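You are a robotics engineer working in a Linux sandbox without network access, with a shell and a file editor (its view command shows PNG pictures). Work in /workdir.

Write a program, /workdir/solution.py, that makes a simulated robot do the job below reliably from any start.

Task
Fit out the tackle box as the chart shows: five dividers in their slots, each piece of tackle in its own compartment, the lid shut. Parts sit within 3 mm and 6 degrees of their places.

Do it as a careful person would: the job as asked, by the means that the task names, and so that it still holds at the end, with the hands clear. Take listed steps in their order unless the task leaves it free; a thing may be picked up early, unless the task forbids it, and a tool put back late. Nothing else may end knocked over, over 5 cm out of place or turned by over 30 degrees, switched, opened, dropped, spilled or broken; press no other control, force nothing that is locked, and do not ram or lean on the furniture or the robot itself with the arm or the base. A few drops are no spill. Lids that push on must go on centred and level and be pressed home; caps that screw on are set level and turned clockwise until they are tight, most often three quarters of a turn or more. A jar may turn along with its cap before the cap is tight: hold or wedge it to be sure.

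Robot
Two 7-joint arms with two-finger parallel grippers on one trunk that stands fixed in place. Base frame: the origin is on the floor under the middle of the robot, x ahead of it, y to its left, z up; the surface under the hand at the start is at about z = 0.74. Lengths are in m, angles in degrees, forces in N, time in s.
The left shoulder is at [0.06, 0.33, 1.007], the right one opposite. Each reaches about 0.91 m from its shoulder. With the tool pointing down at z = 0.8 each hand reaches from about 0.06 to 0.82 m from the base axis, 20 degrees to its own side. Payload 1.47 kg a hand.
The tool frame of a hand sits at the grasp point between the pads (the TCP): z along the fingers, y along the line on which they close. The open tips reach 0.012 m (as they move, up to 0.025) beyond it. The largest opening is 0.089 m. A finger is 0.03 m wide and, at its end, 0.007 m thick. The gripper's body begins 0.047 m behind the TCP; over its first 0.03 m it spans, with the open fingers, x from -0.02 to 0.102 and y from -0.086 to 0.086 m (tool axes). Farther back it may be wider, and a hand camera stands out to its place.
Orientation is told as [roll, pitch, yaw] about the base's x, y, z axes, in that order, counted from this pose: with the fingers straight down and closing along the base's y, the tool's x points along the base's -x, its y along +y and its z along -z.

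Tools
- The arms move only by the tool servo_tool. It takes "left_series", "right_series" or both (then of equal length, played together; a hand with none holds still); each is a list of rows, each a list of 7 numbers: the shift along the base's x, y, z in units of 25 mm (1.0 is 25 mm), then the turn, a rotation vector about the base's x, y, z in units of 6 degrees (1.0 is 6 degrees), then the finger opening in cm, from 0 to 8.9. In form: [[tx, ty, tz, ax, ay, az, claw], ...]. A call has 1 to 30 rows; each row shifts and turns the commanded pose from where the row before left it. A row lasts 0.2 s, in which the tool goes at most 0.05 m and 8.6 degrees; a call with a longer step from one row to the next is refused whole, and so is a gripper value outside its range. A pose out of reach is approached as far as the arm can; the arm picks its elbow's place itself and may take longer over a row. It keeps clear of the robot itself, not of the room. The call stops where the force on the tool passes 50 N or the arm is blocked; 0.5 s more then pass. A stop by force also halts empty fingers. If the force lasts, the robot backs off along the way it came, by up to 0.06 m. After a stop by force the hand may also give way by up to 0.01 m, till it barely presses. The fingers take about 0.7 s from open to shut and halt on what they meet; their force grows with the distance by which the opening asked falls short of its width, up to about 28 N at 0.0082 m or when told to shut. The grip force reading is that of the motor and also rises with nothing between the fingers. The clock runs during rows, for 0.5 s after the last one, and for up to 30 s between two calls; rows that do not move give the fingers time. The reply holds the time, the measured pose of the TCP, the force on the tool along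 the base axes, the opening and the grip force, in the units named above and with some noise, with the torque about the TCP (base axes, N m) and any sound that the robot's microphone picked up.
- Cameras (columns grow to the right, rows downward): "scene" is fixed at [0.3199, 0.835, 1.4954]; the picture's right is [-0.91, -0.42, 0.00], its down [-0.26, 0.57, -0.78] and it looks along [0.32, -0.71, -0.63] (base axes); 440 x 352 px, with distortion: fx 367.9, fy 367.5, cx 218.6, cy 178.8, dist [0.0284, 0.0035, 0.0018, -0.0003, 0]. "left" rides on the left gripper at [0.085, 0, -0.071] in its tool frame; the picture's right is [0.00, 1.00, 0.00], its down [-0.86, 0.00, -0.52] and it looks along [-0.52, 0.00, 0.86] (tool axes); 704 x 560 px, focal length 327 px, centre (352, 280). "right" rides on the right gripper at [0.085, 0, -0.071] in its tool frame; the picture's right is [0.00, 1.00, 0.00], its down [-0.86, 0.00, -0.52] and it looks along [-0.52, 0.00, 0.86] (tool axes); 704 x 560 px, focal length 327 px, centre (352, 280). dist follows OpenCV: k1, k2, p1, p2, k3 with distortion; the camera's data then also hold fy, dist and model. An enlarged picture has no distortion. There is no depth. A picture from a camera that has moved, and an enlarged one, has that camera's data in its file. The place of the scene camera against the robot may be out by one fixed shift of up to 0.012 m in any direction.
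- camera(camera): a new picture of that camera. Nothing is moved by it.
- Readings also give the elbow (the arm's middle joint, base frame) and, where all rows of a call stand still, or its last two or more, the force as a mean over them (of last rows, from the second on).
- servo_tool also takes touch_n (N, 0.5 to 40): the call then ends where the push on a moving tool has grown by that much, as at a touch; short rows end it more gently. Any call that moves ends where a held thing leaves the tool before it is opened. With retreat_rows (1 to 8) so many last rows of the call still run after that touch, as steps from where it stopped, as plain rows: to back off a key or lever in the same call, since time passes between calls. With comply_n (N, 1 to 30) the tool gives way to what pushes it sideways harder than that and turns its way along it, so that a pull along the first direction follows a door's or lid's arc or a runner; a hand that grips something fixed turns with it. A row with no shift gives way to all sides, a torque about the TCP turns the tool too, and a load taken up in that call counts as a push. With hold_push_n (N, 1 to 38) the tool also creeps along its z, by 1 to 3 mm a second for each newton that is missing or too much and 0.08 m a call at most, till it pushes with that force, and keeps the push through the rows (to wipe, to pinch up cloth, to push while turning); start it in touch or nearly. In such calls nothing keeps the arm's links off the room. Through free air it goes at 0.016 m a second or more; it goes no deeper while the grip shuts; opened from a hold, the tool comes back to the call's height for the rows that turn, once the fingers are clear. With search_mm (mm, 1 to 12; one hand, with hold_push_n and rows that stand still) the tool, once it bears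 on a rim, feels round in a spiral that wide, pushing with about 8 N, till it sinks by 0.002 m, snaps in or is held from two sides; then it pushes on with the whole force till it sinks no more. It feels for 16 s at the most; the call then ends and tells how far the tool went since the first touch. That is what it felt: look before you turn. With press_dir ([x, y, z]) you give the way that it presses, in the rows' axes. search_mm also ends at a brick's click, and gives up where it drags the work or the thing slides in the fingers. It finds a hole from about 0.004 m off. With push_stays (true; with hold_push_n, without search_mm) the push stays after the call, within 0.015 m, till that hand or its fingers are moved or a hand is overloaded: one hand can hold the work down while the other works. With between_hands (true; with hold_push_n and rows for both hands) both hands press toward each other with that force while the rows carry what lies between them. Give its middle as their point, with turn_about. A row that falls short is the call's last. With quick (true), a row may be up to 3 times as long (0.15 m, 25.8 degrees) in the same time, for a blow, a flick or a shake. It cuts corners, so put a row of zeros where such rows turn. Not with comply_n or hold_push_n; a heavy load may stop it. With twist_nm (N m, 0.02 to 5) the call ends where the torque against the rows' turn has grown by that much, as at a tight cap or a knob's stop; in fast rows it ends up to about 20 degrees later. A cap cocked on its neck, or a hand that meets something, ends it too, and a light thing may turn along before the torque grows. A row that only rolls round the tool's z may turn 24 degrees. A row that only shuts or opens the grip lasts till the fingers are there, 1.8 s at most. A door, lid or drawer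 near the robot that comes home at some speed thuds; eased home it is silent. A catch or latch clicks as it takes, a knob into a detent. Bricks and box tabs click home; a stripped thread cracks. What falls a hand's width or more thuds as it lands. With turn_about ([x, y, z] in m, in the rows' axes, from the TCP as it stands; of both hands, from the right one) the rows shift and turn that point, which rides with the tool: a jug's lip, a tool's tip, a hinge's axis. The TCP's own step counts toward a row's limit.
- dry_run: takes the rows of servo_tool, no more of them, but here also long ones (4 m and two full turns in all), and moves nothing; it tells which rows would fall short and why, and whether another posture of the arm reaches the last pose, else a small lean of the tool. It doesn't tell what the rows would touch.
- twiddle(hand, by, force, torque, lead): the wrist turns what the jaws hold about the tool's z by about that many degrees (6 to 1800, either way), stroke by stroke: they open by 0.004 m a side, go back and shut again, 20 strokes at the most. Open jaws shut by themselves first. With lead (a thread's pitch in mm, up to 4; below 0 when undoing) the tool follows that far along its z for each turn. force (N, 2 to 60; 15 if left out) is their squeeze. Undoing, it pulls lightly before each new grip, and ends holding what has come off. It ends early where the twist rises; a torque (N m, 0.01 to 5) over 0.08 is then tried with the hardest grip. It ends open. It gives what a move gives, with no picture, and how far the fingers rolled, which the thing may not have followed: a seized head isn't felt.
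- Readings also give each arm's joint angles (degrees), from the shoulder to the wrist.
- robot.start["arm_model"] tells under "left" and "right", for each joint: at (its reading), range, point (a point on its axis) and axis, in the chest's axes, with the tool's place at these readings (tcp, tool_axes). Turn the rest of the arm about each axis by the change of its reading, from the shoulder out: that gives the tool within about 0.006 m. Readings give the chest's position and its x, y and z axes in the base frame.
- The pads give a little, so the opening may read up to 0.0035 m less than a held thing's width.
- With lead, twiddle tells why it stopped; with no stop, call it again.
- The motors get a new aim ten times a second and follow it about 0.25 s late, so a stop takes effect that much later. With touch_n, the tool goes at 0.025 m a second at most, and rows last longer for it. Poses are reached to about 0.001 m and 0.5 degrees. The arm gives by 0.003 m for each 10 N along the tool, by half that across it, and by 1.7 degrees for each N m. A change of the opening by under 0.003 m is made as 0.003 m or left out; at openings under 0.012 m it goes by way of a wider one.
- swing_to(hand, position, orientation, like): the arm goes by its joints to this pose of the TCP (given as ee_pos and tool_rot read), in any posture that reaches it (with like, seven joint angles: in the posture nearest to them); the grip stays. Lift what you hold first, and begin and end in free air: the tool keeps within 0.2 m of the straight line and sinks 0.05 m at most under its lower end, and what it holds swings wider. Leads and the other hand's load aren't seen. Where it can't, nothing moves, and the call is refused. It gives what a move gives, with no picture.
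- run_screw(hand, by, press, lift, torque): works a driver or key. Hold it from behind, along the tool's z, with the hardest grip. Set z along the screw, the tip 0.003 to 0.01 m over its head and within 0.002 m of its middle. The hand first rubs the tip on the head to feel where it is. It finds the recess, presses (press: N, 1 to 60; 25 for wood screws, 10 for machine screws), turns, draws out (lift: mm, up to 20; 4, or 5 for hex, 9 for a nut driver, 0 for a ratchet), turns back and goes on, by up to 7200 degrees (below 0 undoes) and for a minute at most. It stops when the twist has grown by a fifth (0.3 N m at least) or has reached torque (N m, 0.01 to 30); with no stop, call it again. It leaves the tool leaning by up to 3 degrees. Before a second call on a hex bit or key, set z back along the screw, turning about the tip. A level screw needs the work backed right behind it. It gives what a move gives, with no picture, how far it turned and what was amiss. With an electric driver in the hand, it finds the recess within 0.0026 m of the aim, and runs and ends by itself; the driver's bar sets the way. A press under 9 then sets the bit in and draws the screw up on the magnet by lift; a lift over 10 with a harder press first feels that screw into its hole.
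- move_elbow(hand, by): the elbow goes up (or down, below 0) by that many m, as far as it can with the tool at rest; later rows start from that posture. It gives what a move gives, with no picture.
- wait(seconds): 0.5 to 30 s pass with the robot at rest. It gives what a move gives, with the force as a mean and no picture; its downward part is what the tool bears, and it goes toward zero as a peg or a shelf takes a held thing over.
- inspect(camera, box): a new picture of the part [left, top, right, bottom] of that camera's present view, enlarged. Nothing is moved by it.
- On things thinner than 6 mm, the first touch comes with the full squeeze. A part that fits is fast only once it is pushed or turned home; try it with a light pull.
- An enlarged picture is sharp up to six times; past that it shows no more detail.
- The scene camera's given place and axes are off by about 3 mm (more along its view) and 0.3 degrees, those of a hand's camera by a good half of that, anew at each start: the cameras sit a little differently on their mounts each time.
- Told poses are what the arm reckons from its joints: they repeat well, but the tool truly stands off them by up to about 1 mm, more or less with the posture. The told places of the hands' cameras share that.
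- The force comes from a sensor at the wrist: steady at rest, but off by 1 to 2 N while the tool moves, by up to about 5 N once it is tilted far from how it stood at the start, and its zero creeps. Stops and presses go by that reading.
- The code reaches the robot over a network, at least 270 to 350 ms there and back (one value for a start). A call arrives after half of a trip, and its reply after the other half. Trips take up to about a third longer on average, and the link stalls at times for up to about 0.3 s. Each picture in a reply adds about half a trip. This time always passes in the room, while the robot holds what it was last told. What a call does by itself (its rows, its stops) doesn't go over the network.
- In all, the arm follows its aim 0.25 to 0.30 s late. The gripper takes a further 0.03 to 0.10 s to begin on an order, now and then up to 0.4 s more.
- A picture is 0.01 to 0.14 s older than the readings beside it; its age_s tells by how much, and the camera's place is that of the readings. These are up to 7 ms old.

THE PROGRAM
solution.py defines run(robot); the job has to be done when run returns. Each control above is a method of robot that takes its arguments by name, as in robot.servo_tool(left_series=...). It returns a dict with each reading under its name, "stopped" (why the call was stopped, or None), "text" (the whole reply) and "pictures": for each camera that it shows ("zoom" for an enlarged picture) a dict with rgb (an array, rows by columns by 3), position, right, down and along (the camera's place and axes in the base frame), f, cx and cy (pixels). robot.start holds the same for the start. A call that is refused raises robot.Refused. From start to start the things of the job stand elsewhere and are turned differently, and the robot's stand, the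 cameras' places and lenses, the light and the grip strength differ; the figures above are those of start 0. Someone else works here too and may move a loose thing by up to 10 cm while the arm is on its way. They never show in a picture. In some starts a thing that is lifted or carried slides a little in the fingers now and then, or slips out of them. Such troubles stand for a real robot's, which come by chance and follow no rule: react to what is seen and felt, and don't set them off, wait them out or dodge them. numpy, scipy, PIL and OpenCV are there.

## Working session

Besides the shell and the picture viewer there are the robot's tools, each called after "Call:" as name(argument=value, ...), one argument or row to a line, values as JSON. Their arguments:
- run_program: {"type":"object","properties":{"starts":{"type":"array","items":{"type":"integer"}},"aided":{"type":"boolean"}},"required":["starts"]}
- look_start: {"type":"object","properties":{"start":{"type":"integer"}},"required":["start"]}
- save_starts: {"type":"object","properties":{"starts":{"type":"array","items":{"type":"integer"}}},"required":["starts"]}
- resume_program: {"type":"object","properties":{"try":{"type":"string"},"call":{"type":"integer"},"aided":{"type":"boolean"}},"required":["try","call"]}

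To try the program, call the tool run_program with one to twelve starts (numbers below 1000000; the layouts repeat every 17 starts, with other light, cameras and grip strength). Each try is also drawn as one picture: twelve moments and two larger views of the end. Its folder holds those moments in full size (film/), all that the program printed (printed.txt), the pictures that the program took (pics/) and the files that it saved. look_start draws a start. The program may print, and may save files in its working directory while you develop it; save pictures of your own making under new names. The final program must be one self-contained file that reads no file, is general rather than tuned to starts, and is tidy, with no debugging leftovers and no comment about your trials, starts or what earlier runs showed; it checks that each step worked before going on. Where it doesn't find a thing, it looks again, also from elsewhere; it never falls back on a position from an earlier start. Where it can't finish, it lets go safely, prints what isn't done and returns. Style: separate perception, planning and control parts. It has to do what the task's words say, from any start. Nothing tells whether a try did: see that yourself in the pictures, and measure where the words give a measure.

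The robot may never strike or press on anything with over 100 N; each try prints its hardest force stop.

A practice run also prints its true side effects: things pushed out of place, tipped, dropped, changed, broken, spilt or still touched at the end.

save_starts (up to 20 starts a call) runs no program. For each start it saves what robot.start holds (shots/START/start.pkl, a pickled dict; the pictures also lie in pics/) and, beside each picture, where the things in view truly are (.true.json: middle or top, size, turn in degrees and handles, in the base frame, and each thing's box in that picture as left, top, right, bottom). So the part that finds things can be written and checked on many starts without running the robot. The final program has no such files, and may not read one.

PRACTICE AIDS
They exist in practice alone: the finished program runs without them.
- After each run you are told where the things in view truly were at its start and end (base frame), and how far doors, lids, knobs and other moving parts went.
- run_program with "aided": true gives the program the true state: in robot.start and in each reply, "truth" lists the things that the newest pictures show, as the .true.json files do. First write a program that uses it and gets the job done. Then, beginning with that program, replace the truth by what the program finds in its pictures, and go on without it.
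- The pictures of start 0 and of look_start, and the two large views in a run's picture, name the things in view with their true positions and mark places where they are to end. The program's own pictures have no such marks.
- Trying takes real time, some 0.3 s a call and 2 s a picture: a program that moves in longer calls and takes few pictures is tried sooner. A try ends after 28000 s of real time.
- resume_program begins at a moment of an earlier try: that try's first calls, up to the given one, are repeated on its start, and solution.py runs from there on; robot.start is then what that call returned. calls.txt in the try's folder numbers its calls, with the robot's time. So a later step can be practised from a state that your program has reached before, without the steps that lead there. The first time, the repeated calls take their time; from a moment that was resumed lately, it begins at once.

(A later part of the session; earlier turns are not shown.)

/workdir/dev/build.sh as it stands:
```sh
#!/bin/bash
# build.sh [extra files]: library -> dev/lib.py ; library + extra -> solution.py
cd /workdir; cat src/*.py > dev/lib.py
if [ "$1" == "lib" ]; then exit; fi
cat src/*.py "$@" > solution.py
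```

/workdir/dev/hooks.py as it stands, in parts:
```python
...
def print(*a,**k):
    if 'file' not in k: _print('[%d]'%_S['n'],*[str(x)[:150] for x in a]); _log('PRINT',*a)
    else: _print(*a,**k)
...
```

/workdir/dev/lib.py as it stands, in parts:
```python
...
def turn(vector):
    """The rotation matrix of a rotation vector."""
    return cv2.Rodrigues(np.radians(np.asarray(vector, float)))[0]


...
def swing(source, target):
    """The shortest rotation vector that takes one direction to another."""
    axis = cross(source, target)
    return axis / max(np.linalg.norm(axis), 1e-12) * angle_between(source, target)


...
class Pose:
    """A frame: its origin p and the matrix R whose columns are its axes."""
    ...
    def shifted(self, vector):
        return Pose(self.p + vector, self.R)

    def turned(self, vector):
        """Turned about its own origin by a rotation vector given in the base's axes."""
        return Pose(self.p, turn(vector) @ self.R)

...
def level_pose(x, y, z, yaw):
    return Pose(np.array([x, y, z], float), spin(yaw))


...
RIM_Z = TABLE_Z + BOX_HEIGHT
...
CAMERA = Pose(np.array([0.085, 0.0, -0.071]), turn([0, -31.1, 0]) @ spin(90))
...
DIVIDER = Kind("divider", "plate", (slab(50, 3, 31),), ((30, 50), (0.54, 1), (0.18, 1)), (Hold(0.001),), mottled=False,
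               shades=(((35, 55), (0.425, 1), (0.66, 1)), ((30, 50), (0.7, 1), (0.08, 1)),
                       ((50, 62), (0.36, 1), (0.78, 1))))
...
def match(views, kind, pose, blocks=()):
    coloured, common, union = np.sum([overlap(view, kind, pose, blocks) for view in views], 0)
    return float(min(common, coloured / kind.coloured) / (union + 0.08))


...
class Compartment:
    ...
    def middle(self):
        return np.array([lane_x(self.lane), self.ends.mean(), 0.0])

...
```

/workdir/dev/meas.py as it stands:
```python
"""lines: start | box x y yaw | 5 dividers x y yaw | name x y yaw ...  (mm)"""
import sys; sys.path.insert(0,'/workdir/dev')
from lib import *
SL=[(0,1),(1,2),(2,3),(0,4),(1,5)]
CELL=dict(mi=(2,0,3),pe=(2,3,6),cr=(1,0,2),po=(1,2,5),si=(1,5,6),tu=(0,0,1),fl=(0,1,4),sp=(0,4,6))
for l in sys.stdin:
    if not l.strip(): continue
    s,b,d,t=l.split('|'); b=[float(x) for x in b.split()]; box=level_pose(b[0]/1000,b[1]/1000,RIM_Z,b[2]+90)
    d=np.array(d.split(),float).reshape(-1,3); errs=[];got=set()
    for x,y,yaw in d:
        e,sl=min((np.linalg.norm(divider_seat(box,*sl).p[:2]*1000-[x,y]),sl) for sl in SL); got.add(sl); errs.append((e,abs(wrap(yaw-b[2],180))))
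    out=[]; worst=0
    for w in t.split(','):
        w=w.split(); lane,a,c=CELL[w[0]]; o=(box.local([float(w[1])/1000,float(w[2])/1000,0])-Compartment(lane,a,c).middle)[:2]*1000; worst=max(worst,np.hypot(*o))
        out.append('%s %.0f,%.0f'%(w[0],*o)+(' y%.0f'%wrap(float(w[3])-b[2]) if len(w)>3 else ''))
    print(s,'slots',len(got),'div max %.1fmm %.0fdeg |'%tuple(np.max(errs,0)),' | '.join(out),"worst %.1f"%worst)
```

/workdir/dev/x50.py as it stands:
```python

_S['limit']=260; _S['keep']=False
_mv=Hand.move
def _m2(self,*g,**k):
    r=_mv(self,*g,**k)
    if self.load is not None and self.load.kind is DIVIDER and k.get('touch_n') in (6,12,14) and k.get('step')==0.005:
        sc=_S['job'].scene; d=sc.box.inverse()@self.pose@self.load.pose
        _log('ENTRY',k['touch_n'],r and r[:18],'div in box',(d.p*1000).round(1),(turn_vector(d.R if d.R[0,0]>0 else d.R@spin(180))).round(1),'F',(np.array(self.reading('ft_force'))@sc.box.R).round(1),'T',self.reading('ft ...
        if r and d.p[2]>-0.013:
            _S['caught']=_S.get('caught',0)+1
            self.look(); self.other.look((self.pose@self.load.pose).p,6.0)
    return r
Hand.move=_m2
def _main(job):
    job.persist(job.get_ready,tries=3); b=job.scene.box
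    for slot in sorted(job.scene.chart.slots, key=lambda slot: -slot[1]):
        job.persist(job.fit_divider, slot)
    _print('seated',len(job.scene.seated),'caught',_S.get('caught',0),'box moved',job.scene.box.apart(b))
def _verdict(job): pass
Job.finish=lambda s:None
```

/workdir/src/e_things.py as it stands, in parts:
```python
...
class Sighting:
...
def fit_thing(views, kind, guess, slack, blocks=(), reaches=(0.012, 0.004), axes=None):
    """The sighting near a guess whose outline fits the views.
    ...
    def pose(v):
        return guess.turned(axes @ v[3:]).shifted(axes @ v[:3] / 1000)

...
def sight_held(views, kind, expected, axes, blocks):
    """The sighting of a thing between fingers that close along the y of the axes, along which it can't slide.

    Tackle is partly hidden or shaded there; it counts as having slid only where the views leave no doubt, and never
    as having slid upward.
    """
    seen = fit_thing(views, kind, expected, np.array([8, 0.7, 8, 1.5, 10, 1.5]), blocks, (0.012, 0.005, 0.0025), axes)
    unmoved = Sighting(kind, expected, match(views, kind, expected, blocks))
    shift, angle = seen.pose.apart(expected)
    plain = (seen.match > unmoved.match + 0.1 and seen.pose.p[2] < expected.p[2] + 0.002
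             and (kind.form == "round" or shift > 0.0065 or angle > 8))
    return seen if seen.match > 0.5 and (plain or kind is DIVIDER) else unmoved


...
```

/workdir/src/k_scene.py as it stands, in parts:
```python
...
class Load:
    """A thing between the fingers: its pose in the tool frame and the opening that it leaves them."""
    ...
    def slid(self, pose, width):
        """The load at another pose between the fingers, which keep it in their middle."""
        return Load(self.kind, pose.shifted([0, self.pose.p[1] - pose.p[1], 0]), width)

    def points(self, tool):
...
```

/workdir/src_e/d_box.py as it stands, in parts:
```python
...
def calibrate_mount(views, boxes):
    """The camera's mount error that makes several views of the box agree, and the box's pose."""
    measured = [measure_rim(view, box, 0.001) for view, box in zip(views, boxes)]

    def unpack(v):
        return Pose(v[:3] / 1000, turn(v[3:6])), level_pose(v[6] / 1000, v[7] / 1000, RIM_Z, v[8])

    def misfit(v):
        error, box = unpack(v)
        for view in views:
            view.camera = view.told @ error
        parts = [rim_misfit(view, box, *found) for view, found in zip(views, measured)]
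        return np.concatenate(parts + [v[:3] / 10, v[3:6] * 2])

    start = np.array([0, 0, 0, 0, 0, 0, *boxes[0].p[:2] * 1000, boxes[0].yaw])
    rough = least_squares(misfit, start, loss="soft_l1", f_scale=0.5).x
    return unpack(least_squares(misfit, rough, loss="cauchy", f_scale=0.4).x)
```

```bash
cd /workdir; cat > /tmp/cal.py <<'E'
import re,glob,numpy as np,collections
D=collections.defaultdict(dict)
for f in sorted(glob.glob('/workdir/runs/*/log.txt')):
    run=f.split('/')[-2]; s=int(run.split('start')[1])
    for l in open(f):
        m=re.match(r'\[(\d+) \d+s\] cal (\w+) \[(.*?)\] \[(.*?)\] \[(.*?)\] (\S+)',l)
        if m and int(m[1]) in (12,31): D[s][m[2]]=(np.array(m[3].split(),float),np.array(m[4].split(),float),np.array(m[5].split(),float),float(m[6]))
zc=np.array([0,-0.52,0.86])
L=collections.defaultdict(list)
for s,d in D.items():
    if len(d)==2: L[s%17].append([[d[h][3],d[h][1]@zc,*d[h][2][:2]] for h in('left','right')])
print(sum(map(len,L.values())))
for k in (0,0.25,0.5,0.75,1,-0.5):
    r=[];df=[]
    for lay,v in L.items():
        v=np.array(v); y=v[...,0]+k*v[...,1]; e=y-np.median(y); r+=[e]; df+=list(y[:,0]-y[:,1])
    r=np.concatenate(r); r=r[np.abs(r).max(1)<2]; df=np.array(df); df=df[np.abs(df)<2]
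    print(k,'sd left,right',r.std(0).round(2),'max',np.abs(r).max(0).round(2),'l-r',df.mean().round(2),df.std().round(2))
R=np.array([[d[h][1] for h in('left','right')] for d in D.values() if len(d)==2]); print(R.std(0).round(2),(R@zc).std(0).round(2))
E
python3 /tmp/cal.py
```

```text
59
0 sd left,right [0.26 0.23] max [0.75 0.6 ] l-r 0.12 0.37
0.25 sd left,right [0.21 0.2 ] max [0.59 0.48] l-r 0.1 0.3
0.5 sd left,right [0.16 0.17] max [0.47 0.38] l-r 0.09 0.25
0.75 sd left,right [0.13 0.14] max [0.38 0.35] l-r 0.07 0.2
1 sd left,right [0.13 0.13] max [0.41 0.33] l-r 0.05 0.19
-0.5 sd left,right [0.38 0.32] max [1.12 0.84] l-r 0.16 0.52
[[0.1  0.14 0.26]
 [0.1  0.17 0.19]] [0.27 0.22]
```

```bash
cd /workdir; python3 - <<'E'
import re
def sub(f,a,b):
    s=open(f).read(); assert s.count(a)==1,(f,a); open(f,'w').write(s.replace(a,b))
sub('src/d_box.py','''    """The camera's mount error that makes several views of the box agree, and the box's pose."""
''','''    """The camera's mount error that makes several views of the box agree, and the box's pose.

    A turn about the tool's own axis is left out, since turning the wrist doesn't bring it to light.
    """
''')
sub('src/d_box.py','''        return Pose(v[:3] / 1000, turn(v[3:6])), level_pose(v[6] / 1000, v[7] / 1000, RIM_Z, v[8])''',
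'''        return Pose(v[:3] / 1000, turn(v[3:5] @ CAMERA.R[:2])), level_pose(v[5] / 1000, v[6] / 1000, RIM_Z, v[7])''')
sub('src/d_box.py','v[3:6] * 2])','v[3:5] * 2])')
sub('src/d_box.py','np.array([0, 0, 0, 0, 0, 0, *boxes','np.array([0, 0, 0, 0, 0, *boxes')
sub('src/e_things.py','''    seen = fit_thing(views, kind, expected, np.array([8, 0.7, 8, 1.5, 10, 1.5]), blocks, (0.012, 0.005, 0.0025), axes)
''','''    play = 0.02 if kind is DIVIDER else 1.5
    seen = fit_thing(views, kind, expected, np.array([8, 0.7, 8, play, 10, play]), blocks, (0.012, 0.005, 0.0025), axes)
''')
sub('src/e_things.py','''    Tackle is partly hidden or shaded there; it counts as having slid only where the views leave no doubt, and never
    as having slid upward.
''','''    A divider lies flat against them. Tackle is partly hidden or shaded there; it counts as having slid only where the
    views leave no doubt, and never as having slid upward.
''')
sub('src/k_scene.py','''        """The load at another pose between the fingers, which keep it in their middle."""
        return Load(self.kind, pose.shifted([0, self.pose.p[1] - pose.p[1], 0]), width)
''','''        """The load at another pose between the fingers, which keep it in their middle and square to them."""
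        squared = pose.turned(swing(pose.R @ self.pose.R[1], [0, 1, 0]))
        return Load(self.kind, squared.shifted([0, self.pose.p[1] - pose.p[1], 0]), width)
''')
E
grep -n "CAMERA =" -A2 src/*.py; awk 'length>120{print FILENAME": "FNR}' src/*.py; dev/build.sh dev/hooks.py dev/x50.py
```

```text
src/b_models.py:32:CAMERA = Pose(np.array([0.085, 0.0, -0.071]), turn([0, -31.1, 0]) @ spin(90))
src/b_models.py-33-
src/b_models.py-34-
```

Call:
run_program(
  starts=[462,467,472,456,457,458,459,460,461,463],
  aided=true,
)

```text
start 462: the program ran to its end; ended at 276 s after 145 calls; force stops 0; side effects: none; picture: runs/073_start462/film.png
truly, at the start (base frame, m): tackle box middle [0.54, 0.051, 0.758], turned -77.0 degrees; yellow divider middle [0.514, 0.399, 0.767], turned -85.0 degrees; yellow divider middle [0.518, 0.359, 0.767], turned -85.0 degrees; yellow divider middle [0.521, 0.319, 0.767], turned -85.0 degrees; yellow divider middle [0.524, 0.279, 0.767], turned -85.0 degrees; yellow divider middle [0.528, 0.239, 0.767], turned -85.0 degrees; green minnow lure middle [0.646, -0.149, 0.748], turned -78.0 degrees; pink pencil lure middle [0.49, -0.185, 0.76], turned -90.0 degrees; orange crank lure middle [0.48, -0.304, 0.76], turned -90.0 degrees; red popper lure middle [0.414, -0.217, 0.76], turned -168.0 degrees; bell sinker middle [0.533, -0.305, 0.763], turned -90.0 degrees; purple bead tub middle [0.655, -0.228, 0.751], turned 74.0 degrees; white float middle [0.372, -0.096, 0.748], turned 59.0 degrees; blue leader spool middle [0.633, -0.306, 0.757], turned 167.0 degrees; tackle box lid middle [0.671, 0.08, 0.847], turned to 125.0 degrees (shut 0.0, open 125.0); divider board middle [0.521, 0.319, 0.75], turned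 -85.0 degrees
truly, at the end (base frame, m): tackle box middle [0.537, 0.051, 0.758], turned -77.0 degrees; yellow divider middle [0.468, 0.113, 0.759], turned -77.0 degrees; yellow divider middle [0.529, 0.088, 0.759], turned -77.0 degrees; yellow divider middle [0.59, 0.063, 0.759], turned 103.0 degrees; yellow divider middle [0.492, 0.002, 0.759], turned -77.0 degrees; yellow divider middle [0.553, -0.023, 0.759], turned -77.0 degrees; green minnow lure middle [0.646, -0.149, 0.748], turned -78.0 degrees; pink pencil lure middle [0.49, -0.185, 0.76], turned -90.0 degrees; orange crank lure middle [0.48, -0.304, 0.76], turned -90.0 degrees; red popper lure middle [0.414, -0.217, 0.76], turned -168.0 degrees; bell sinker middle [0.533, -0.305, 0.763], turned -90.0 degrees; white float middle [0.372, -0.096, 0.748], turned 59.0 degrees; tackle box lid middle [0.668, 0.08, 0.847], turned to 125.0 degrees (shut 0.0, open 125.0); tackle board middle [0.515, -0.235, 0.75], turned -90.0 degrees; divider board middle [0.521, 0.32, 0.75], turned -85.0 degrees; chart middle [0.802, 0.389, 0.873], turned -88.0 degrees
truly, parts that move: tackle box lid turns from 0 (shut) to 125 (open) degrees: 125 at the start, 125 to 125 on the way, 125 at the end
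seated 5 caught 0 box moved (0.004054532797410536, 0.0803650001215679)
calls 145 t 274.4 real 240

start 467: the program ran to its end; ended at 289 s after 145 calls; force stops 0; side effects: none; picture: runs/073_start467/film.png
truly, at the start (base frame, m): tackle box middle [0.623, -0.016, 0.758], turned -89.0 degrees; yellow divider middle [0.603, 0.299, 0.767], turned -91.0 degrees; yellow divider middle [0.603, 0.259, 0.767], turned -91.0 degrees; yellow divider middle [0.603, 0.219, 0.767], turned -91.0 degrees; yellow divider middle [0.602, 0.179, 0.767], turned -91.0 degrees; yellow divider middle [0.602, 0.139, 0.767], turned -91.0 degrees; green minnow lure middle [0.513, -0.265, 0.76], turned -79.0 degrees; pink pencil lure middle [0.59, -0.285, 0.76], turned -90.0 degrees; orange crank lure middle [0.58, -0.404, 0.76], turned -90.0 degrees; red popper lure middle [0.479, -0.083, 0.748], turned 19.0 degrees; bell sinker middle [0.633, -0.405, 0.763], turned -90.0 degrees; purple bead tub middle [0.463, -0.46, 0.751], turned 123.0 degrees; white float middle [0.697, -0.477, 0.748], turned -146.0 degrees; blue leader spool middle [0.764, -0.367, 0.748], turned 70.0 degrees; tackle board middle [0.615, -0.335, 0.75], turned -90.0 degrees; divider board middle [0.603, 0.219, 0.75], turned -91.0 degrees
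truly, at the end (base frame, m): tackle box middle [0.62, -0.017, 0.758], turned -89.0 degrees; yellow divider middle [0.565, 0.057, 0.759], turned -89.0 degrees; yellow divider middle [0.62, 0.02, 0.759], turned -89.0 degrees; yellow divider middle [0.674, -0.017, 0.759], turned 91.0 degrees; yellow divider middle [0.567, -0.056, 0.759], turned -89.0 degrees; yellow divider middle [0.621, -0.093, 0.759], turned -89.0 degrees; green minnow lure middle [0.513, -0.265, 0.76], turned -79.0 degrees; pink pencil lure middle [0.59, -0.285, 0.76], turned -90.0 degrees; red popper lure middle [0.479, -0.083, 0.748], turned 19.0 degrees; divider board middle [0.603, 0.215, 0.75], turned -90.0 degrees; tackle board middle [0.615, -0.335, 0.75], turned -90.0 degrees; tackle box lid middle [0.755, -0.015, 0.847], turned to 125.0 degrees (shut 0.0, open 125.0); chart middle [0.909, 0.301, 0.873], turned -77.0 degrees
truly, parts that move: tackle box lid turns from 0 (shut) to 125 (open) degrees: 125 at the start, 125 to 125 on the way, 125 at the end
seated 5 caught 0 box moved (0.004376144025137885, 0.01903655707308786)
calls 145 t 285.8 real 246

start 472: the program ran to its end; ended at 269 s after 145 calls; force stops 0; side effects: none; picture: runs/073_start472/film.png
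truly, at the start (base frame, m): tackle box middle [0.635, 0.07, 0.758], turned -99.0 degrees; yellow divider middle [0.624, 0.396, 0.767], turned -89.0 degrees; yellow divider middle [0.624, 0.356, 0.767], turned -89.0 degrees; yellow divider middle [0.625, 0.316, 0.767], turned -89.0 degrees; yellow divider middle [0.625, 0.276, 0.767], turned -89.0 degrees; yellow divider middle [0.625, 0.236, 0.767], turned -89.0 degrees; green minnow lure middle [0.473, -0.232, 0.748], turned -120.0 degrees; pink pencil lure middle [0.588, -0.162, 0.76], turned -89.0 degrees; orange crank lure middle [0.579, -0.281, 0.76], turned -89.0 degrees; red popper lure middle [0.456, -0.044, 0.748], turned 119.0 degrees; bell sinker middle [0.632, -0.281, 0.763], turned -89.0 degrees; purple bead tub middle [0.702, -0.224, 0.763], turned -108.0 degrees; white float middle [0.709, -0.352, 0.748], turned -145.0 degrees; blue leader spool middle [0.518, -0.333, 0.758], turned 172.0 degrees; tackle board middle [0.614, -0.212, 0.75], turned -89.0 degrees; divider board middle [0.625, 0.316, 0.75], turned -89.0 degrees
truly, at the end (base frame, m): tackle box middle [0.63, 0.066, 0.758], turned -98.0 degrees; yellow divider middle [0.587, 0.148, 0.759], turned -98.0 degrees; yellow divider middle [0.636, 0.103, 0.759], turned -98.0 degrees; yellow divider middle [0.684, 0.059, 0.759], turned 82.0 degrees; yellow divider middle [0.572, 0.036, 0.759], turned -98.0 degrees; yellow divider middle [0.621, -0.009, 0.759], turned -98.0 degrees; green minnow lure middle [0.473, -0.232, 0.748], turned -120.0 degrees; pink pencil lure middle [0.588, -0.162, 0.76], turned -89.0 degrees; orange crank lure middle [0.579, -0.281, 0.76], turned -89.0 degrees; red popper lure middle [0.456, -0.044, 0.748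], turned 119.0 degrees; divider board middle [0.625, 0.306, 0.75], turned -89.0 degrees; tackle board middle [0.614, -0.212, 0.75], turned -89.0 degrees; tackle box lid middle [0.764, 0.048, 0.847], turned to 125.0 degrees (shut 0.0, open 125.0); chart middle [0.882, 0.393, 0.873], turned -82.0 degrees
truly, parts that move: tackle box lid turns from 0 (shut) to 125 (open) degrees: 125 at the start, 125 to 125 on the way, 125 at the end
seated 5 caught 0 box moved (0.007228935634524534, 0.9071539819001421)
calls 145 t 267.1 real 244

start 456: the program ran to its end; ended at 282 s after 145 calls; force stops 0; side effects: none; picture: runs/073_start456/film.png
truly, at the start (base frame, m): tackle box middle [0.541, 0.023, 0.758], turned -83.0 degrees; yellow divider middle [0.538, 0.349, 0.767], turned -96.0 degrees; yellow divider middle [0.534, 0.309, 0.767], turned -96.0 degrees; yellow divider middle [0.53, 0.269, 0.767], turned -96.0 degrees; yellow divider middle [0.526, 0.229, 0.767], turned -96.0 degrees; yellow divider middle [0.522, 0.19, 0.767], turned -96.0 degrees; green minnow lure middle [0.621, -0.241, 0.76], turned 101.0 degrees; pink pencil lure middle [0.49, -0.235, 0.76], turned -90.0 degrees; orange crank lure middle [0.48, -0.354, 0.76], turned -90.0 degrees; red popper lure middle [0.372, -0.103, 0.748], turned 8.0 degrees; bell sinker middle [0.533, -0.355, 0.763], turned -90.0 degrees; purple bead tub middle [0.656, -0.33, 0.751], turned 122.0 degrees; white float middle [0.471, -0.47, 0.748], turned 83.0 degrees; blue leader spool middle [0.691, -0.153, 0.748], turned -3.0 degrees; tackle box lid middle [0.675, 0.038, 0.847], turned to 125.0 degrees (shut 0.0, open 125.0); divider board middle [0.53, 0.269, 0.75], turned -96.0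 degrees
truly, at the end (base frame, m): tackle box middle [0.539, 0.024, 0.758], turned -84.0 degrees; yellow divider middle [0.478, 0.093, 0.759], turned -83.0 degrees; yellow divider middle [0.536, 0.061, 0.759], turned -84.0 degrees; yellow divider middle [0.594, 0.03, 0.759], turned 96.0 degrees; yellow divider middle [0.49, -0.02, 0.759], turned -83.0 degrees; yellow divider middle [0.548, -0.051, 0.759], turned -84.0 degrees; green minnow lure middle [0.621, -0.241, 0.76], turned 101.0 degrees; pink pencil lure middle [0.49, -0.235, 0.76], turned -90.0 degrees; red popper lure middle [0.372, -0.103, 0.748], turned 8.0 degrees; blue leader spool middle [0.691, -0.153, 0.748], turned -3.0 degrees; tackle box lid middle [0.673, 0.038, 0.847], turned to 125.0 degrees (shut 0.0, open 125.0); tackle board middle [0.515, -0.285, 0.75], turned -90.0 degrees; divider board middle [0.53, 0.273, 0.75], turned -96.0 degrees; chart middle [0.802, 0.357, 0.873], turned -87.0 degrees
truly, parts that move: tackle box lid turns from 0 (shut) to 125 (open) degrees: 125 at the start, 125 to 125 on the way, 125 at the end
seated 5 caught 0 box moved (0.00235319044356975, 0.2217808491455382)
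calls 145 t 279.6 real 239

start 457: the program ran to its end; ended at 293 s after 145 calls; force stops 0; side effects: none; picture: runs/073_start457/film.png
truly, at the start (base frame, m): tackle box middle [0.631, -0.041, 0.758], turned -110.0 degrees; yellow divider middle [0.615, 0.3, 0.767], turned -90.0 degrees; yellow divider middle [0.615, 0.26, 0.767], turned -90.0 degrees; yellow divider middle [0.615, 0.22, 0.767], turned -90.0 degrees; yellow divider middle [0.615, 0.18, 0.767], turned -90.0 degrees; yellow divider middle [0.615, 0.14, 0.767], turned -90.0 degrees; green minnow lure middle [0.479, -0.428, 0.748], turned -90.0 degrees; pink pencil lure middle [0.59, -0.285, 0.76], turned -90.0 degrees; orange crank lure middle [0.58, -0.404, 0.76], turned -90.0 degrees; red popper lure middle [0.746, -0.366, 0.748], turned 95.0 degrees; bell sinker middle [0.633, -0.405, 0.763], turned -90.0 degrees; purple bead tub middle [0.464, -0.145, 0.751], turned -125.0 degrees; white float middle [0.776, -0.233, 0.748], turned -29.0 degrees; blue leader spool middle [0.53, -0.335, 0.76], turned -128.0 degrees; divider board middle [0.615, 0.22, 0.75], turned -90.0 degrees; tackle board middle [0.615, -0.335, 0.75], turned -90.0 degrees
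truly, at the end (base frame, m): tackle box middle [0.63, -0.041, 0.758], turned -110.0 degrees; yellow divider middle [0.605, 0.048, 0.759], turned -110.0 degrees; yellow divider middle [0.643, -0.006, 0.759], turned -110.0 degrees; yellow divider middle [0.681, -0.06, 0.759], turned 70.0 degrees; yellow divider middle [0.567, -0.059, 0.759], turned -110.0 degrees; yellow divider middle [0.604, -0.113, 0.759], turned -110.0 degrees; green minnow lure middle [0.479, -0.428, 0.748], turned -90.0 degrees; pink pencil lure middle [0.59, -0.285, 0.76], turned -90.0 degrees; orange crank lure middle [0.58, -0.404, 0.76], turned -90.0 degrees; purple bead tub middle [0.464, -0.145, 0.751], turned -125.0 degrees; white float middle [0.776, -0.233, 0.748], turned -29.0 degrees; divider board middle [0.615, 0.216, 0.75], turned -90.0 degrees; tackle box lid middle [0.757, -0.088, 0.847], turned to 125.0 degrees (shut 0.0, open 125.0); tackle board middle [0.615, -0.335, 0.75], turned -90.0 degrees; chart middle [0.917, 0.304, 0.873], turned -87.0 degrees
truly, parts that move: tackle box lid turns from 0 (shut) to 125 (open) degrees: 125 at the start, 125 to 125 on the way, 125 at the end
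seated 5 caught 0 box moved (0.0036858079012636754, 0.3511101705556516)
calls 145 t 290.9 real 243

start 458: the program ran to its end; ended at 291 s after 145 calls; force stops 0; side effects: none; picture: runs/073_start458/film.png
truly, at the start (base frame, m): tackle box middle [0.593, -0.033, 0.758], turned -89.0 degrees; yellow divider middle [0.534, 0.339, 0.767], turned -80.0 degrees; yellow divider middle [0.54, 0.299, 0.767], turned -80.0 degrees; yellow divider middle [0.547, 0.26, 0.767], turned -80.0 degrees; yellow divider middle [0.554, 0.22, 0.767], turned -80.0 degrees; yellow divider middle [0.561, 0.181, 0.767], turned -80.0 degrees; green minnow lure middle [0.689, -0.442, 0.748], turned 4.0 degrees; pink pencil lure middle [0.54, -0.235, 0.76], turned -90.0 degrees; orange crank lure middle [0.53, -0.354, 0.76], turned -90.0 degrees; red popper lure middle [0.615, -0.212, 0.762], turned -117.0 degrees; bell sinker middle [0.583, -0.355, 0.763], turned -90.0 degrees; purple bead tub middle [0.459, -0.088, 0.751], turned 39.0 degrees; white float middle [0.749, -0.36, 0.748], turned 135.0 degrees; blue leader spool middle [0.459, -0.374, 0.76], turned -92.0 degrees; divider board middle [0.547, 0.26, 0.75], turned -80.0 degrees; tackle box lid middle [0.727, -0.03, 0.847], turned to 125.0 degrees (shut 0.0, open 125.0)
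truly, at the end (base frame, m): tackle box middle [0.589, -0.037, 0.758], turned -89.0 degrees; yellow divider middle [0.534, 0.037, 0.759], turned -89.0 degrees; yellow divider middle [0.589, 0.001, 0.759], turned -89.0 degrees; yellow divider middle [0.644, -0.035, 0.759], turned 91.0 degrees; yellow divider middle [0.537, -0.076, 0.759], turned -89.0 degrees; yellow divider middle [0.592, -0.113, 0.759], turned -89.0 degrees; pink pencil lure middle [0.54, -0.235, 0.76], turned -90.0 degrees; orange crank lure middle [0.53, -0.354, 0.76], turned -90.0 degrees; red popper lure middle [0.615, -0.212, 0.762], turned -117.0 degrees; bell sinker middle [0.583, -0.355, 0.763], turned -90.0 degrees; purple bead tub middle [0.459, -0.088, 0.751], turned 39.0 degrees; blue leader spool middle [0.459, -0.374, 0.76], turned -92.0 degrees; tackle board middle [0.565, -0.285, 0.75], turned -90.0 degrees; tackle box lid middle [0.724, -0.034, 0.847], turned to 125.0 degrees (shut 0.0, open 125.0); divider board middle [0.548, 0.254, 0.75], turned -80.0 degrees; chart middle [0.859, 0.319, 0.873], turned -83.0 degrees
truly, parts that move: tackle box lid turns from 0 (shut) to 125 (open) degrees: 125 at the start, 125 to 125 on the way, 125 at the end
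seated 5 caught 0 box moved (0.0064139901691099704, 0.4041648767509598)
calls 145 t 288.7 real 231

start 459: the program ran to its end; ended at 291 s after 145 calls; force stops 0; side effects: none; picture: runs/073_start459/film.png
truly, at the start (base frame, m): tackle box middle [0.63, 0.005, 0.758], turned -94.0 degrees; yellow divider middle [0.643, 0.327, 0.767], turned -82.0 degrees; yellow divider middle [0.648, 0.287, 0.767], turned -82.0 degrees; yellow divider middle [0.654, 0.248, 0.767], turned -82.0 degrees; yellow divider middle [0.659, 0.208, 0.767], turned -82.0 degrees; yellow divider middle [0.665, 0.169, 0.767], turned -82.0 degrees; green minnow lure middle [0.466, -0.227, 0.749], turned -89.0 degrees; pink pencil lure middle [0.59, -0.235, 0.76], turned -90.0 degrees; orange crank lure middle [0.58, -0.354, 0.76], turned -90.0 degrees; red popper lure middle [0.588, -0.42, 0.748], turned -178.0 degrees; bell sinker middle [0.633, -0.355, 0.763], turned -90.0 degrees; purple bead tub middle [0.515, -0.374, 0.763], turned 89.0 degrees; white float middle [0.76, -0.193, 0.748], turned 115.0 degrees; blue leader spool middle [0.687, -0.174, 0.76], turned 151.0 degrees; tackle board middle [0.615, -0.285, 0.75], turned -90.0 degrees; divider board middle [0.654, 0.248, 0.75], turned -82.0 degrees
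truly, at the end (base frame, m): tackle box middle [0.627, 0.003, 0.758], turned -94.0 degrees; yellow divider middle [0.579, 0.082, 0.759], turned -94.0 degrees; yellow divider middle [0.63, 0.041, 0.759], turned -94.0 degrees; yellow divider middle [0.682, -0.001, 0.759], turned 86.0 degrees; yellow divider middle [0.571, -0.031, 0.759], turned -94.0 degrees; yellow divider middle [0.622, -0.072, 0.759], turned 86.0 degrees; green minnow lure middle [0.466, -0.227, 0.749], turned -89.0 degrees; pink pencil lure middle [0.59, -0.235, 0.76], turned -90.0 degrees; white float middle [0.76, -0.193, 0.748], turned 115.0 degrees; blue leader spool middle [0.687, -0.174, 0.76], turned 151.0 degrees; tackle board middle [0.615, -0.285, 0.75], turned -90.0 degrees; divider board middle [0.655, 0.241, 0.75], turned -82.0 degrees; tackle box lid middle [0.762, -0.006, 0.847], turned to 125.0 degrees (shut 0.0, open 125.0); chart middle [0.921, 0.333, 0.873], turned -104.0 degrees
truly, parts that move: tackle box lid turns from 0 (shut) to 125 (open) degrees: 125 at the start, 125 to 125 on the way, 125 at the end
seated 5 caught 0 box moved (0.004483293297187779, 0.3584457520733331)
calls 145 t 289.1 real 249

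start 460: the program ran to its end; ended at 291 s after 145 calls; force stops 0; side effects: none; picture: runs/073_start460/film.png
truly, at the start (base frame, m): tackle box middle [0.592, -0.021, 0.758], turned -90.0 degrees; yellow divider middle [0.565, 0.3, 0.767], turned -90.0 degrees; yellow divider middle [0.565, 0.26, 0.767], turned -90.0 degrees; yellow divider middle [0.565, 0.22, 0.767], turned -90.0 degrees; yellow divider middle [0.565, 0.18, 0.767], turned -90.0 degrees; yellow divider middle [0.565, 0.14, 0.767], turned -90.0 degrees; green minnow lure middle [0.432, -0.373, 0.748], turned -76.0 degrees; pink pencil lure middle [0.54, -0.285, 0.76], turned -90.0 degrees; orange crank lure middle [0.53, -0.404, 0.76], turned -90.0 degrees; red popper lure middle [0.522, -0.494, 0.748], turned 38.0 degrees; bell sinker middle [0.583, -0.405, 0.763], turned -90.0 degrees; purple bead tub middle [0.405, -0.122, 0.751], turned -123.0 degrees; white float middle [0.703, -0.292, 0.749], turned -170.0 degrees; blue leader spool middle [0.68, -0.417, 0.758], turned 121.0 degrees; tackle board middle [0.565, -0.335, 0.75], turned -90.0 degrees; divider board middle [0.565, 0.22, 0.75], turned -90.0 degrees
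truly, at the end (base frame, m): tackle box middle [0.589, -0.021, 0.758], turned -90.0 degrees; yellow divider middle [0.535, 0.054, 0.759], turned -90.0 degrees; yellow divider middle [0.589, 0.017, 0.759], turned -90.0 degrees; yellow divider middle [0.643, -0.021, 0.759], turned 90.0 degrees; yellow divider middle [0.535, -0.059, 0.759], turned -89.0 degrees; yellow divider middle [0.589, -0.097, 0.759], turned -89.0 degrees; green minnow lure middle [0.432, -0.373, 0.748], turned -76.0 degrees; pink pencil lure middle [0.54, -0.285, 0.76], turned -90.0 degrees; orange crank lure middle [0.53, -0.404, 0.76], turned -90.0 degrees; red popper lure middle [0.522, -0.494, 0.748], turned 38.0 degrees; bell sinker middle [0.583, -0.405, 0.763], turned -90.0 degrees; purple bead tub middle [0.405, -0.122, 0.751], turned -123.0 degrees; blue leader spool middle [0.68, -0.417, 0.758], turned 121.0 degrees; divider board middle [0.565, 0.22, 0.75], turned -90.0 degrees; tackle box lid middle [0.723, -0.021, 0.847], turned to 125.0 degrees (shut 0.0, open 125.0); tackle board middle [0.565, -0.335, 0.75], turned -90.0 degrees
truly, parts that move: tackle box lid turns from 0 (shut) to 125 (open) degrees: 125 at the start, 125 to 125 on the way, 125 at the end
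seated 5 caught 0 box moved (0.004750425546623839, 0.378340395236037)
calls 145 t 289.2 real 236

start 461: the program ran to its end; ended at 288 s after 149 calls; force stops 0; side effects: none; picture: runs/073_start461/film.png
truly, at the start (base frame, m): tackle box middle [0.518, 0.013, 0.758], turned -85.0 degrees; yellow divider middle [0.523, 0.347, 0.767], turned -101.0 degrees; yellow divider middle [0.515, 0.308, 0.767], turned -101.0 degrees; yellow divider middle [0.508, 0.269, 0.767], turned -101.0 degrees; yellow divider middle [0.5, 0.23, 0.767], turned -101.0 degrees; yellow divider middle [0.492, 0.19, 0.767], turned -101.0 degrees; green minnow lure middle [0.434, -0.44, 0.748], turned 11.0 degrees; pink pencil lure middle [0.49, -0.235, 0.76], turned -90.0 degrees; orange crank lure middle [0.48, -0.354, 0.76], turned -90.0 degrees; red popper lure middle [0.379, -0.087, 0.748], turned -86.0 degrees; bell sinker middle [0.533, -0.355, 0.763], turned -90.0 degrees; purple bead tub middle [0.43, -0.183, 0.763], turned -149.0 degrees; white float middle [0.671, -0.182, 0.748], turned 26.0 degrees; blue leader spool middle [0.598, -0.442, 0.748], turned -54.0 degrees; tackle board middle [0.515, -0.285, 0.75], turned -90.0 degrees; tackle box lid middle [0.652, 0.025, 0.847], turned to 125.0 degrees (shut 0.0, open 125.0)
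truly, at the end (base frame, m): tackle box middle [0.515, 0.012, 0.758], turned -85.0 degrees; yellow divider middle [0.455, 0.082, 0.759], turned -85.0 degrees; yellow divider middle [0.512, 0.049, 0.759], turned -85.0 degrees; yellow divider middle [0.569, 0.016, 0.759], turned 95.0 degrees; yellow divider middle [0.465, -0.031, 0.759], turned -85.0 degrees; yellow divider middle [0.522, -0.064, 0.759], turned -85.0 degrees; green minnow lure middle [0.434, -0.44, 0.748], turned 11.0 degrees; pink pencil lure middle [0.49, -0.235, 0.76], turned -90.0 degrees; orange crank lure middle [0.48, -0.354, 0.76], turned -90.0 degrees; red popper lure middle [0.379, -0.087, 0.748], turned -86.0 degrees; purple bead tub middle [0.43, -0.183, 0.763], turned -149.0 degrees; white float middle [0.671, -0.182, 0.748], turned 26.0 degrees; tackle board middle [0.515, -0.285, 0.75], turned -90.0 degrees; tackle box lid middle [0.649, 0.023, 0.847], turned to 125.0 degrees (shut 0.0, open 125.0); divider board middle [0.507, 0.262, 0.75], turned -101.0 degrees; chart middle [0.752, 0.372, 0.873], turned -91.0 degrees
truly, parts that move: tackle box lid turns from 0 (shut) to 125 (open) degrees: 125 at the start, 125 to 125 on the way, 125 at the end
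seated 5 caught 0 box moved (0.0028847897208986984, 0.4760421716800908)
calls 149 t 285.9 real 240

start 463: the program ran to its end; ended at 272 s after 145 calls; force stops 0; side effects: none; picture: runs/073_start463/film.png
truly, at the start (base frame, m): tackle box middle [0.533, 0.057, 0.758], turned -84.0 degrees; yellow divider middle [0.515, 0.396, 0.767], turned -103.0 degrees; yellow divider middle [0.506, 0.357, 0.767], turned -103.0 degrees; yellow divider middle [0.497, 0.318, 0.767], turned -103.0 degrees; yellow divider middle [0.488, 0.279, 0.767], turned -103.0 degrees; yellow divider middle [0.479, 0.24, 0.767], turned -103.0 degrees; green minnow lure middle [0.459, -0.401, 0.748], turned 147.0 degrees; pink pencil lure middle [0.49, -0.185, 0.76], turned -90.0 degrees; orange crank lure middle [0.48, -0.304, 0.76], turned -90.0 degrees; red popper lure middle [0.381, -0.097, 0.748], turned -162.0 degrees; bell sinker middle [0.533, -0.305, 0.763], turned -90.0 degrees; purple bead tub middle [0.585, -0.088, 0.753], turned -180.0 degrees; white float middle [0.589, -0.193, 0.76], turned -65.0 degrees; blue leader spool middle [0.663, -0.143, 0.748], turned -11.0 degrees; tackle board middle [0.515, -0.235, 0.75], turned -90.0 degrees; tackle box lid middle [0.667, 0.071, 0.847], turned to 125.0 degrees (shut 0.0, open 125.0)
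truly, at the end (base frame, m): tackle box middle [0.531, 0.057, 0.758], turned -84.0 degrees; yellow divider middle [0.47, 0.127, 0.759], turned -84.0 degrees; yellow divider middle [0.528, 0.095, 0.759], turned -84.0 degrees; yellow divider middle [0.585, 0.063, 0.759], turned 96.0 degrees; yellow divider middle [0.482, 0.014, 0.759], turned -84.0 degrees; yellow divider middle [0.54, -0.018, 0.759], turned -84.0 degrees; green minnow lure middle [0.459, -0.401, 0.748], turned 147.0 degrees; pink pencil lure middle [0.49, -0.185, 0.76], turned -90.0 degrees; orange crank lure middle [0.48, -0.304, 0.76], turned -90.0 degrees; red popper lure middle [0.381, -0.097, 0.748], turned -162.0 degrees; bell sinker middle [0.533, -0.305, 0.763], turned -90.0 degrees; purple bead tub middle [0.585, -0.088, 0.753], turned -180.0 degrees; white float middle [0.589, -0.193, 0.76], turned -65.0 degrees; blue leader spool middle [0.663, -0.143, 0.748], turned -11.0 degrees; tackle board middle [0.515, -0.235, 0.75], turned -90.0 degrees; tackle box lid middle [0.665, 0.071, 0.847], turned to 125.0 degrees (shut 0.0, open 125.0)
truly, parts that move: tackle box lid turns from 0 (shut) to 125 (open) degrees: 125 at the start, 125 to 125 on the way, 125 at the end
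seated 5 caught 0 box moved (0.00263946512261087, 0.1792394915999992)
calls 145 t 270.4 real 233
```

```bash
cd /workdir; cat src/*.py > solution.py; cp solution.py dev/final_f.py; rm -rf src_f; cp -r src src_f; dev/build.sh lib; python3 -m pyflakes solution.py; python3 -c "import solution"; cat dev/meas2.py; head -3 dev/r064.txt
```

```text
"""as meas.py, but the box pose is fitted to its own and the dividers' rounded places"""
import sys; sys.path.insert(0,'/workdir/dev')
from lib import *
SL=[(0,1),(1,2),(2,3),(0,4),(1,5)]
CELL=dict(mi=(2,0,3),pe=(2,3,6),cr=(1,0,2),po=(1,2,5),si=(1,5,6),tu=(0,0,1),fl=(0,1,4),sp=(0,4,6))
def refine(b,d):
    box=level_pose(b[0]/1000,b[1]/1000,RIM_Z,b[2]+90)
    sl=[min(SL,key=lambda sl:np.linalg.norm(divider_seat(box,*sl).p[:2]*1000-q[:2])) for q in d]
    def f(v):
        B=level_pose(v[0]/1000,v[1]/1000,RIM_Z,v[2]+90)
        return np.concatenate([(v-b)/0.29]+[(divider_seat(B,*s).p[:2]*1000-q[:2])/0.45 for s,q in zip(sl,d)])
    v=least_squares(f,np.array(b,float),bounds=(np.array(b)-.5,np.array(b)+.5)).x
    return level_pose(v[0]/1000,v[1]/1000,RIM_Z,v[2]+90),sl
if __name__=='__main__':
  A={}
  for l in sys.stdin:
    if not l.strip(): continue
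    s,b,d,t=l.split('|'); b=[float(x) for x in b.split()]; d=np.array(d.split(),float).reshape(-1,3)
    box,sl=refine(b,d); by=box.yaw-90
    errs=[(np.linalg.norm(divider_seat(box,*k).p[:2]*1000-q[:2]),abs(wrap(q[2]-by,180))) for k,q in zip(sl,d)]
    out=[]; worst=0
    for w in t.split(','):
        w=w.split(); o=(box.local([float(w[1])/1000,float(w[2])/1000,0])-Compartment(*CELL[w[0]]).middle)[:2]*1000; worst=max(worst,np.hypot(*o))
        A.setdefault(w[0],[]).append(o)
        out.append('%s %.1f,%.1f'%(w[0],*o)+(' y%.0f'%wrap(float(w[3])-by) if len(w)>3 else ''))
    print(s,len(set(sl)),'div %.1f %.0f|'%tuple(np.max(errs,0)),'|'.join(out),"WORST %.1f"%worst)
  for k,v in A.items(): print(k,np.mean(v,0).round(1),np.std(v,0).round(1))
466|530 -85 -89|474 -11 -89 529 -48 -89 584 -84 92 476 -124 -88 532 -161 -89|mi 582 -26 -89,pe 587 -141 -88,cr 528 -10 -87,po 530 -104 -87,si 532 -183,tu 473 7,fl 475 -69 -90,sp 477 -162
467|616 -21 -84|555 48 -84 612 17 -83 670 -15 96 567 -64 -84 624 -96 -84|mi 664 42 -85,pe 676 -71 -84,cr 608 55 -82,po 619 -39 -84,si 627 -116,tu 553 67,fl 561 -7 -84,sp 572 -101
468|644 -88 -100|605 -4 -99 651 -51 -99 698 -97 -99 585 -116 -99 631 -162 -99|mi 707 -41 -101,pe 688 -154 -100,cr 657 -12 -100,po 641 -106 -102,si 628 -181,tu 609 16,fl 594 -59 -101,sp 577 -153
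python3.13: No module named pyflakes
```

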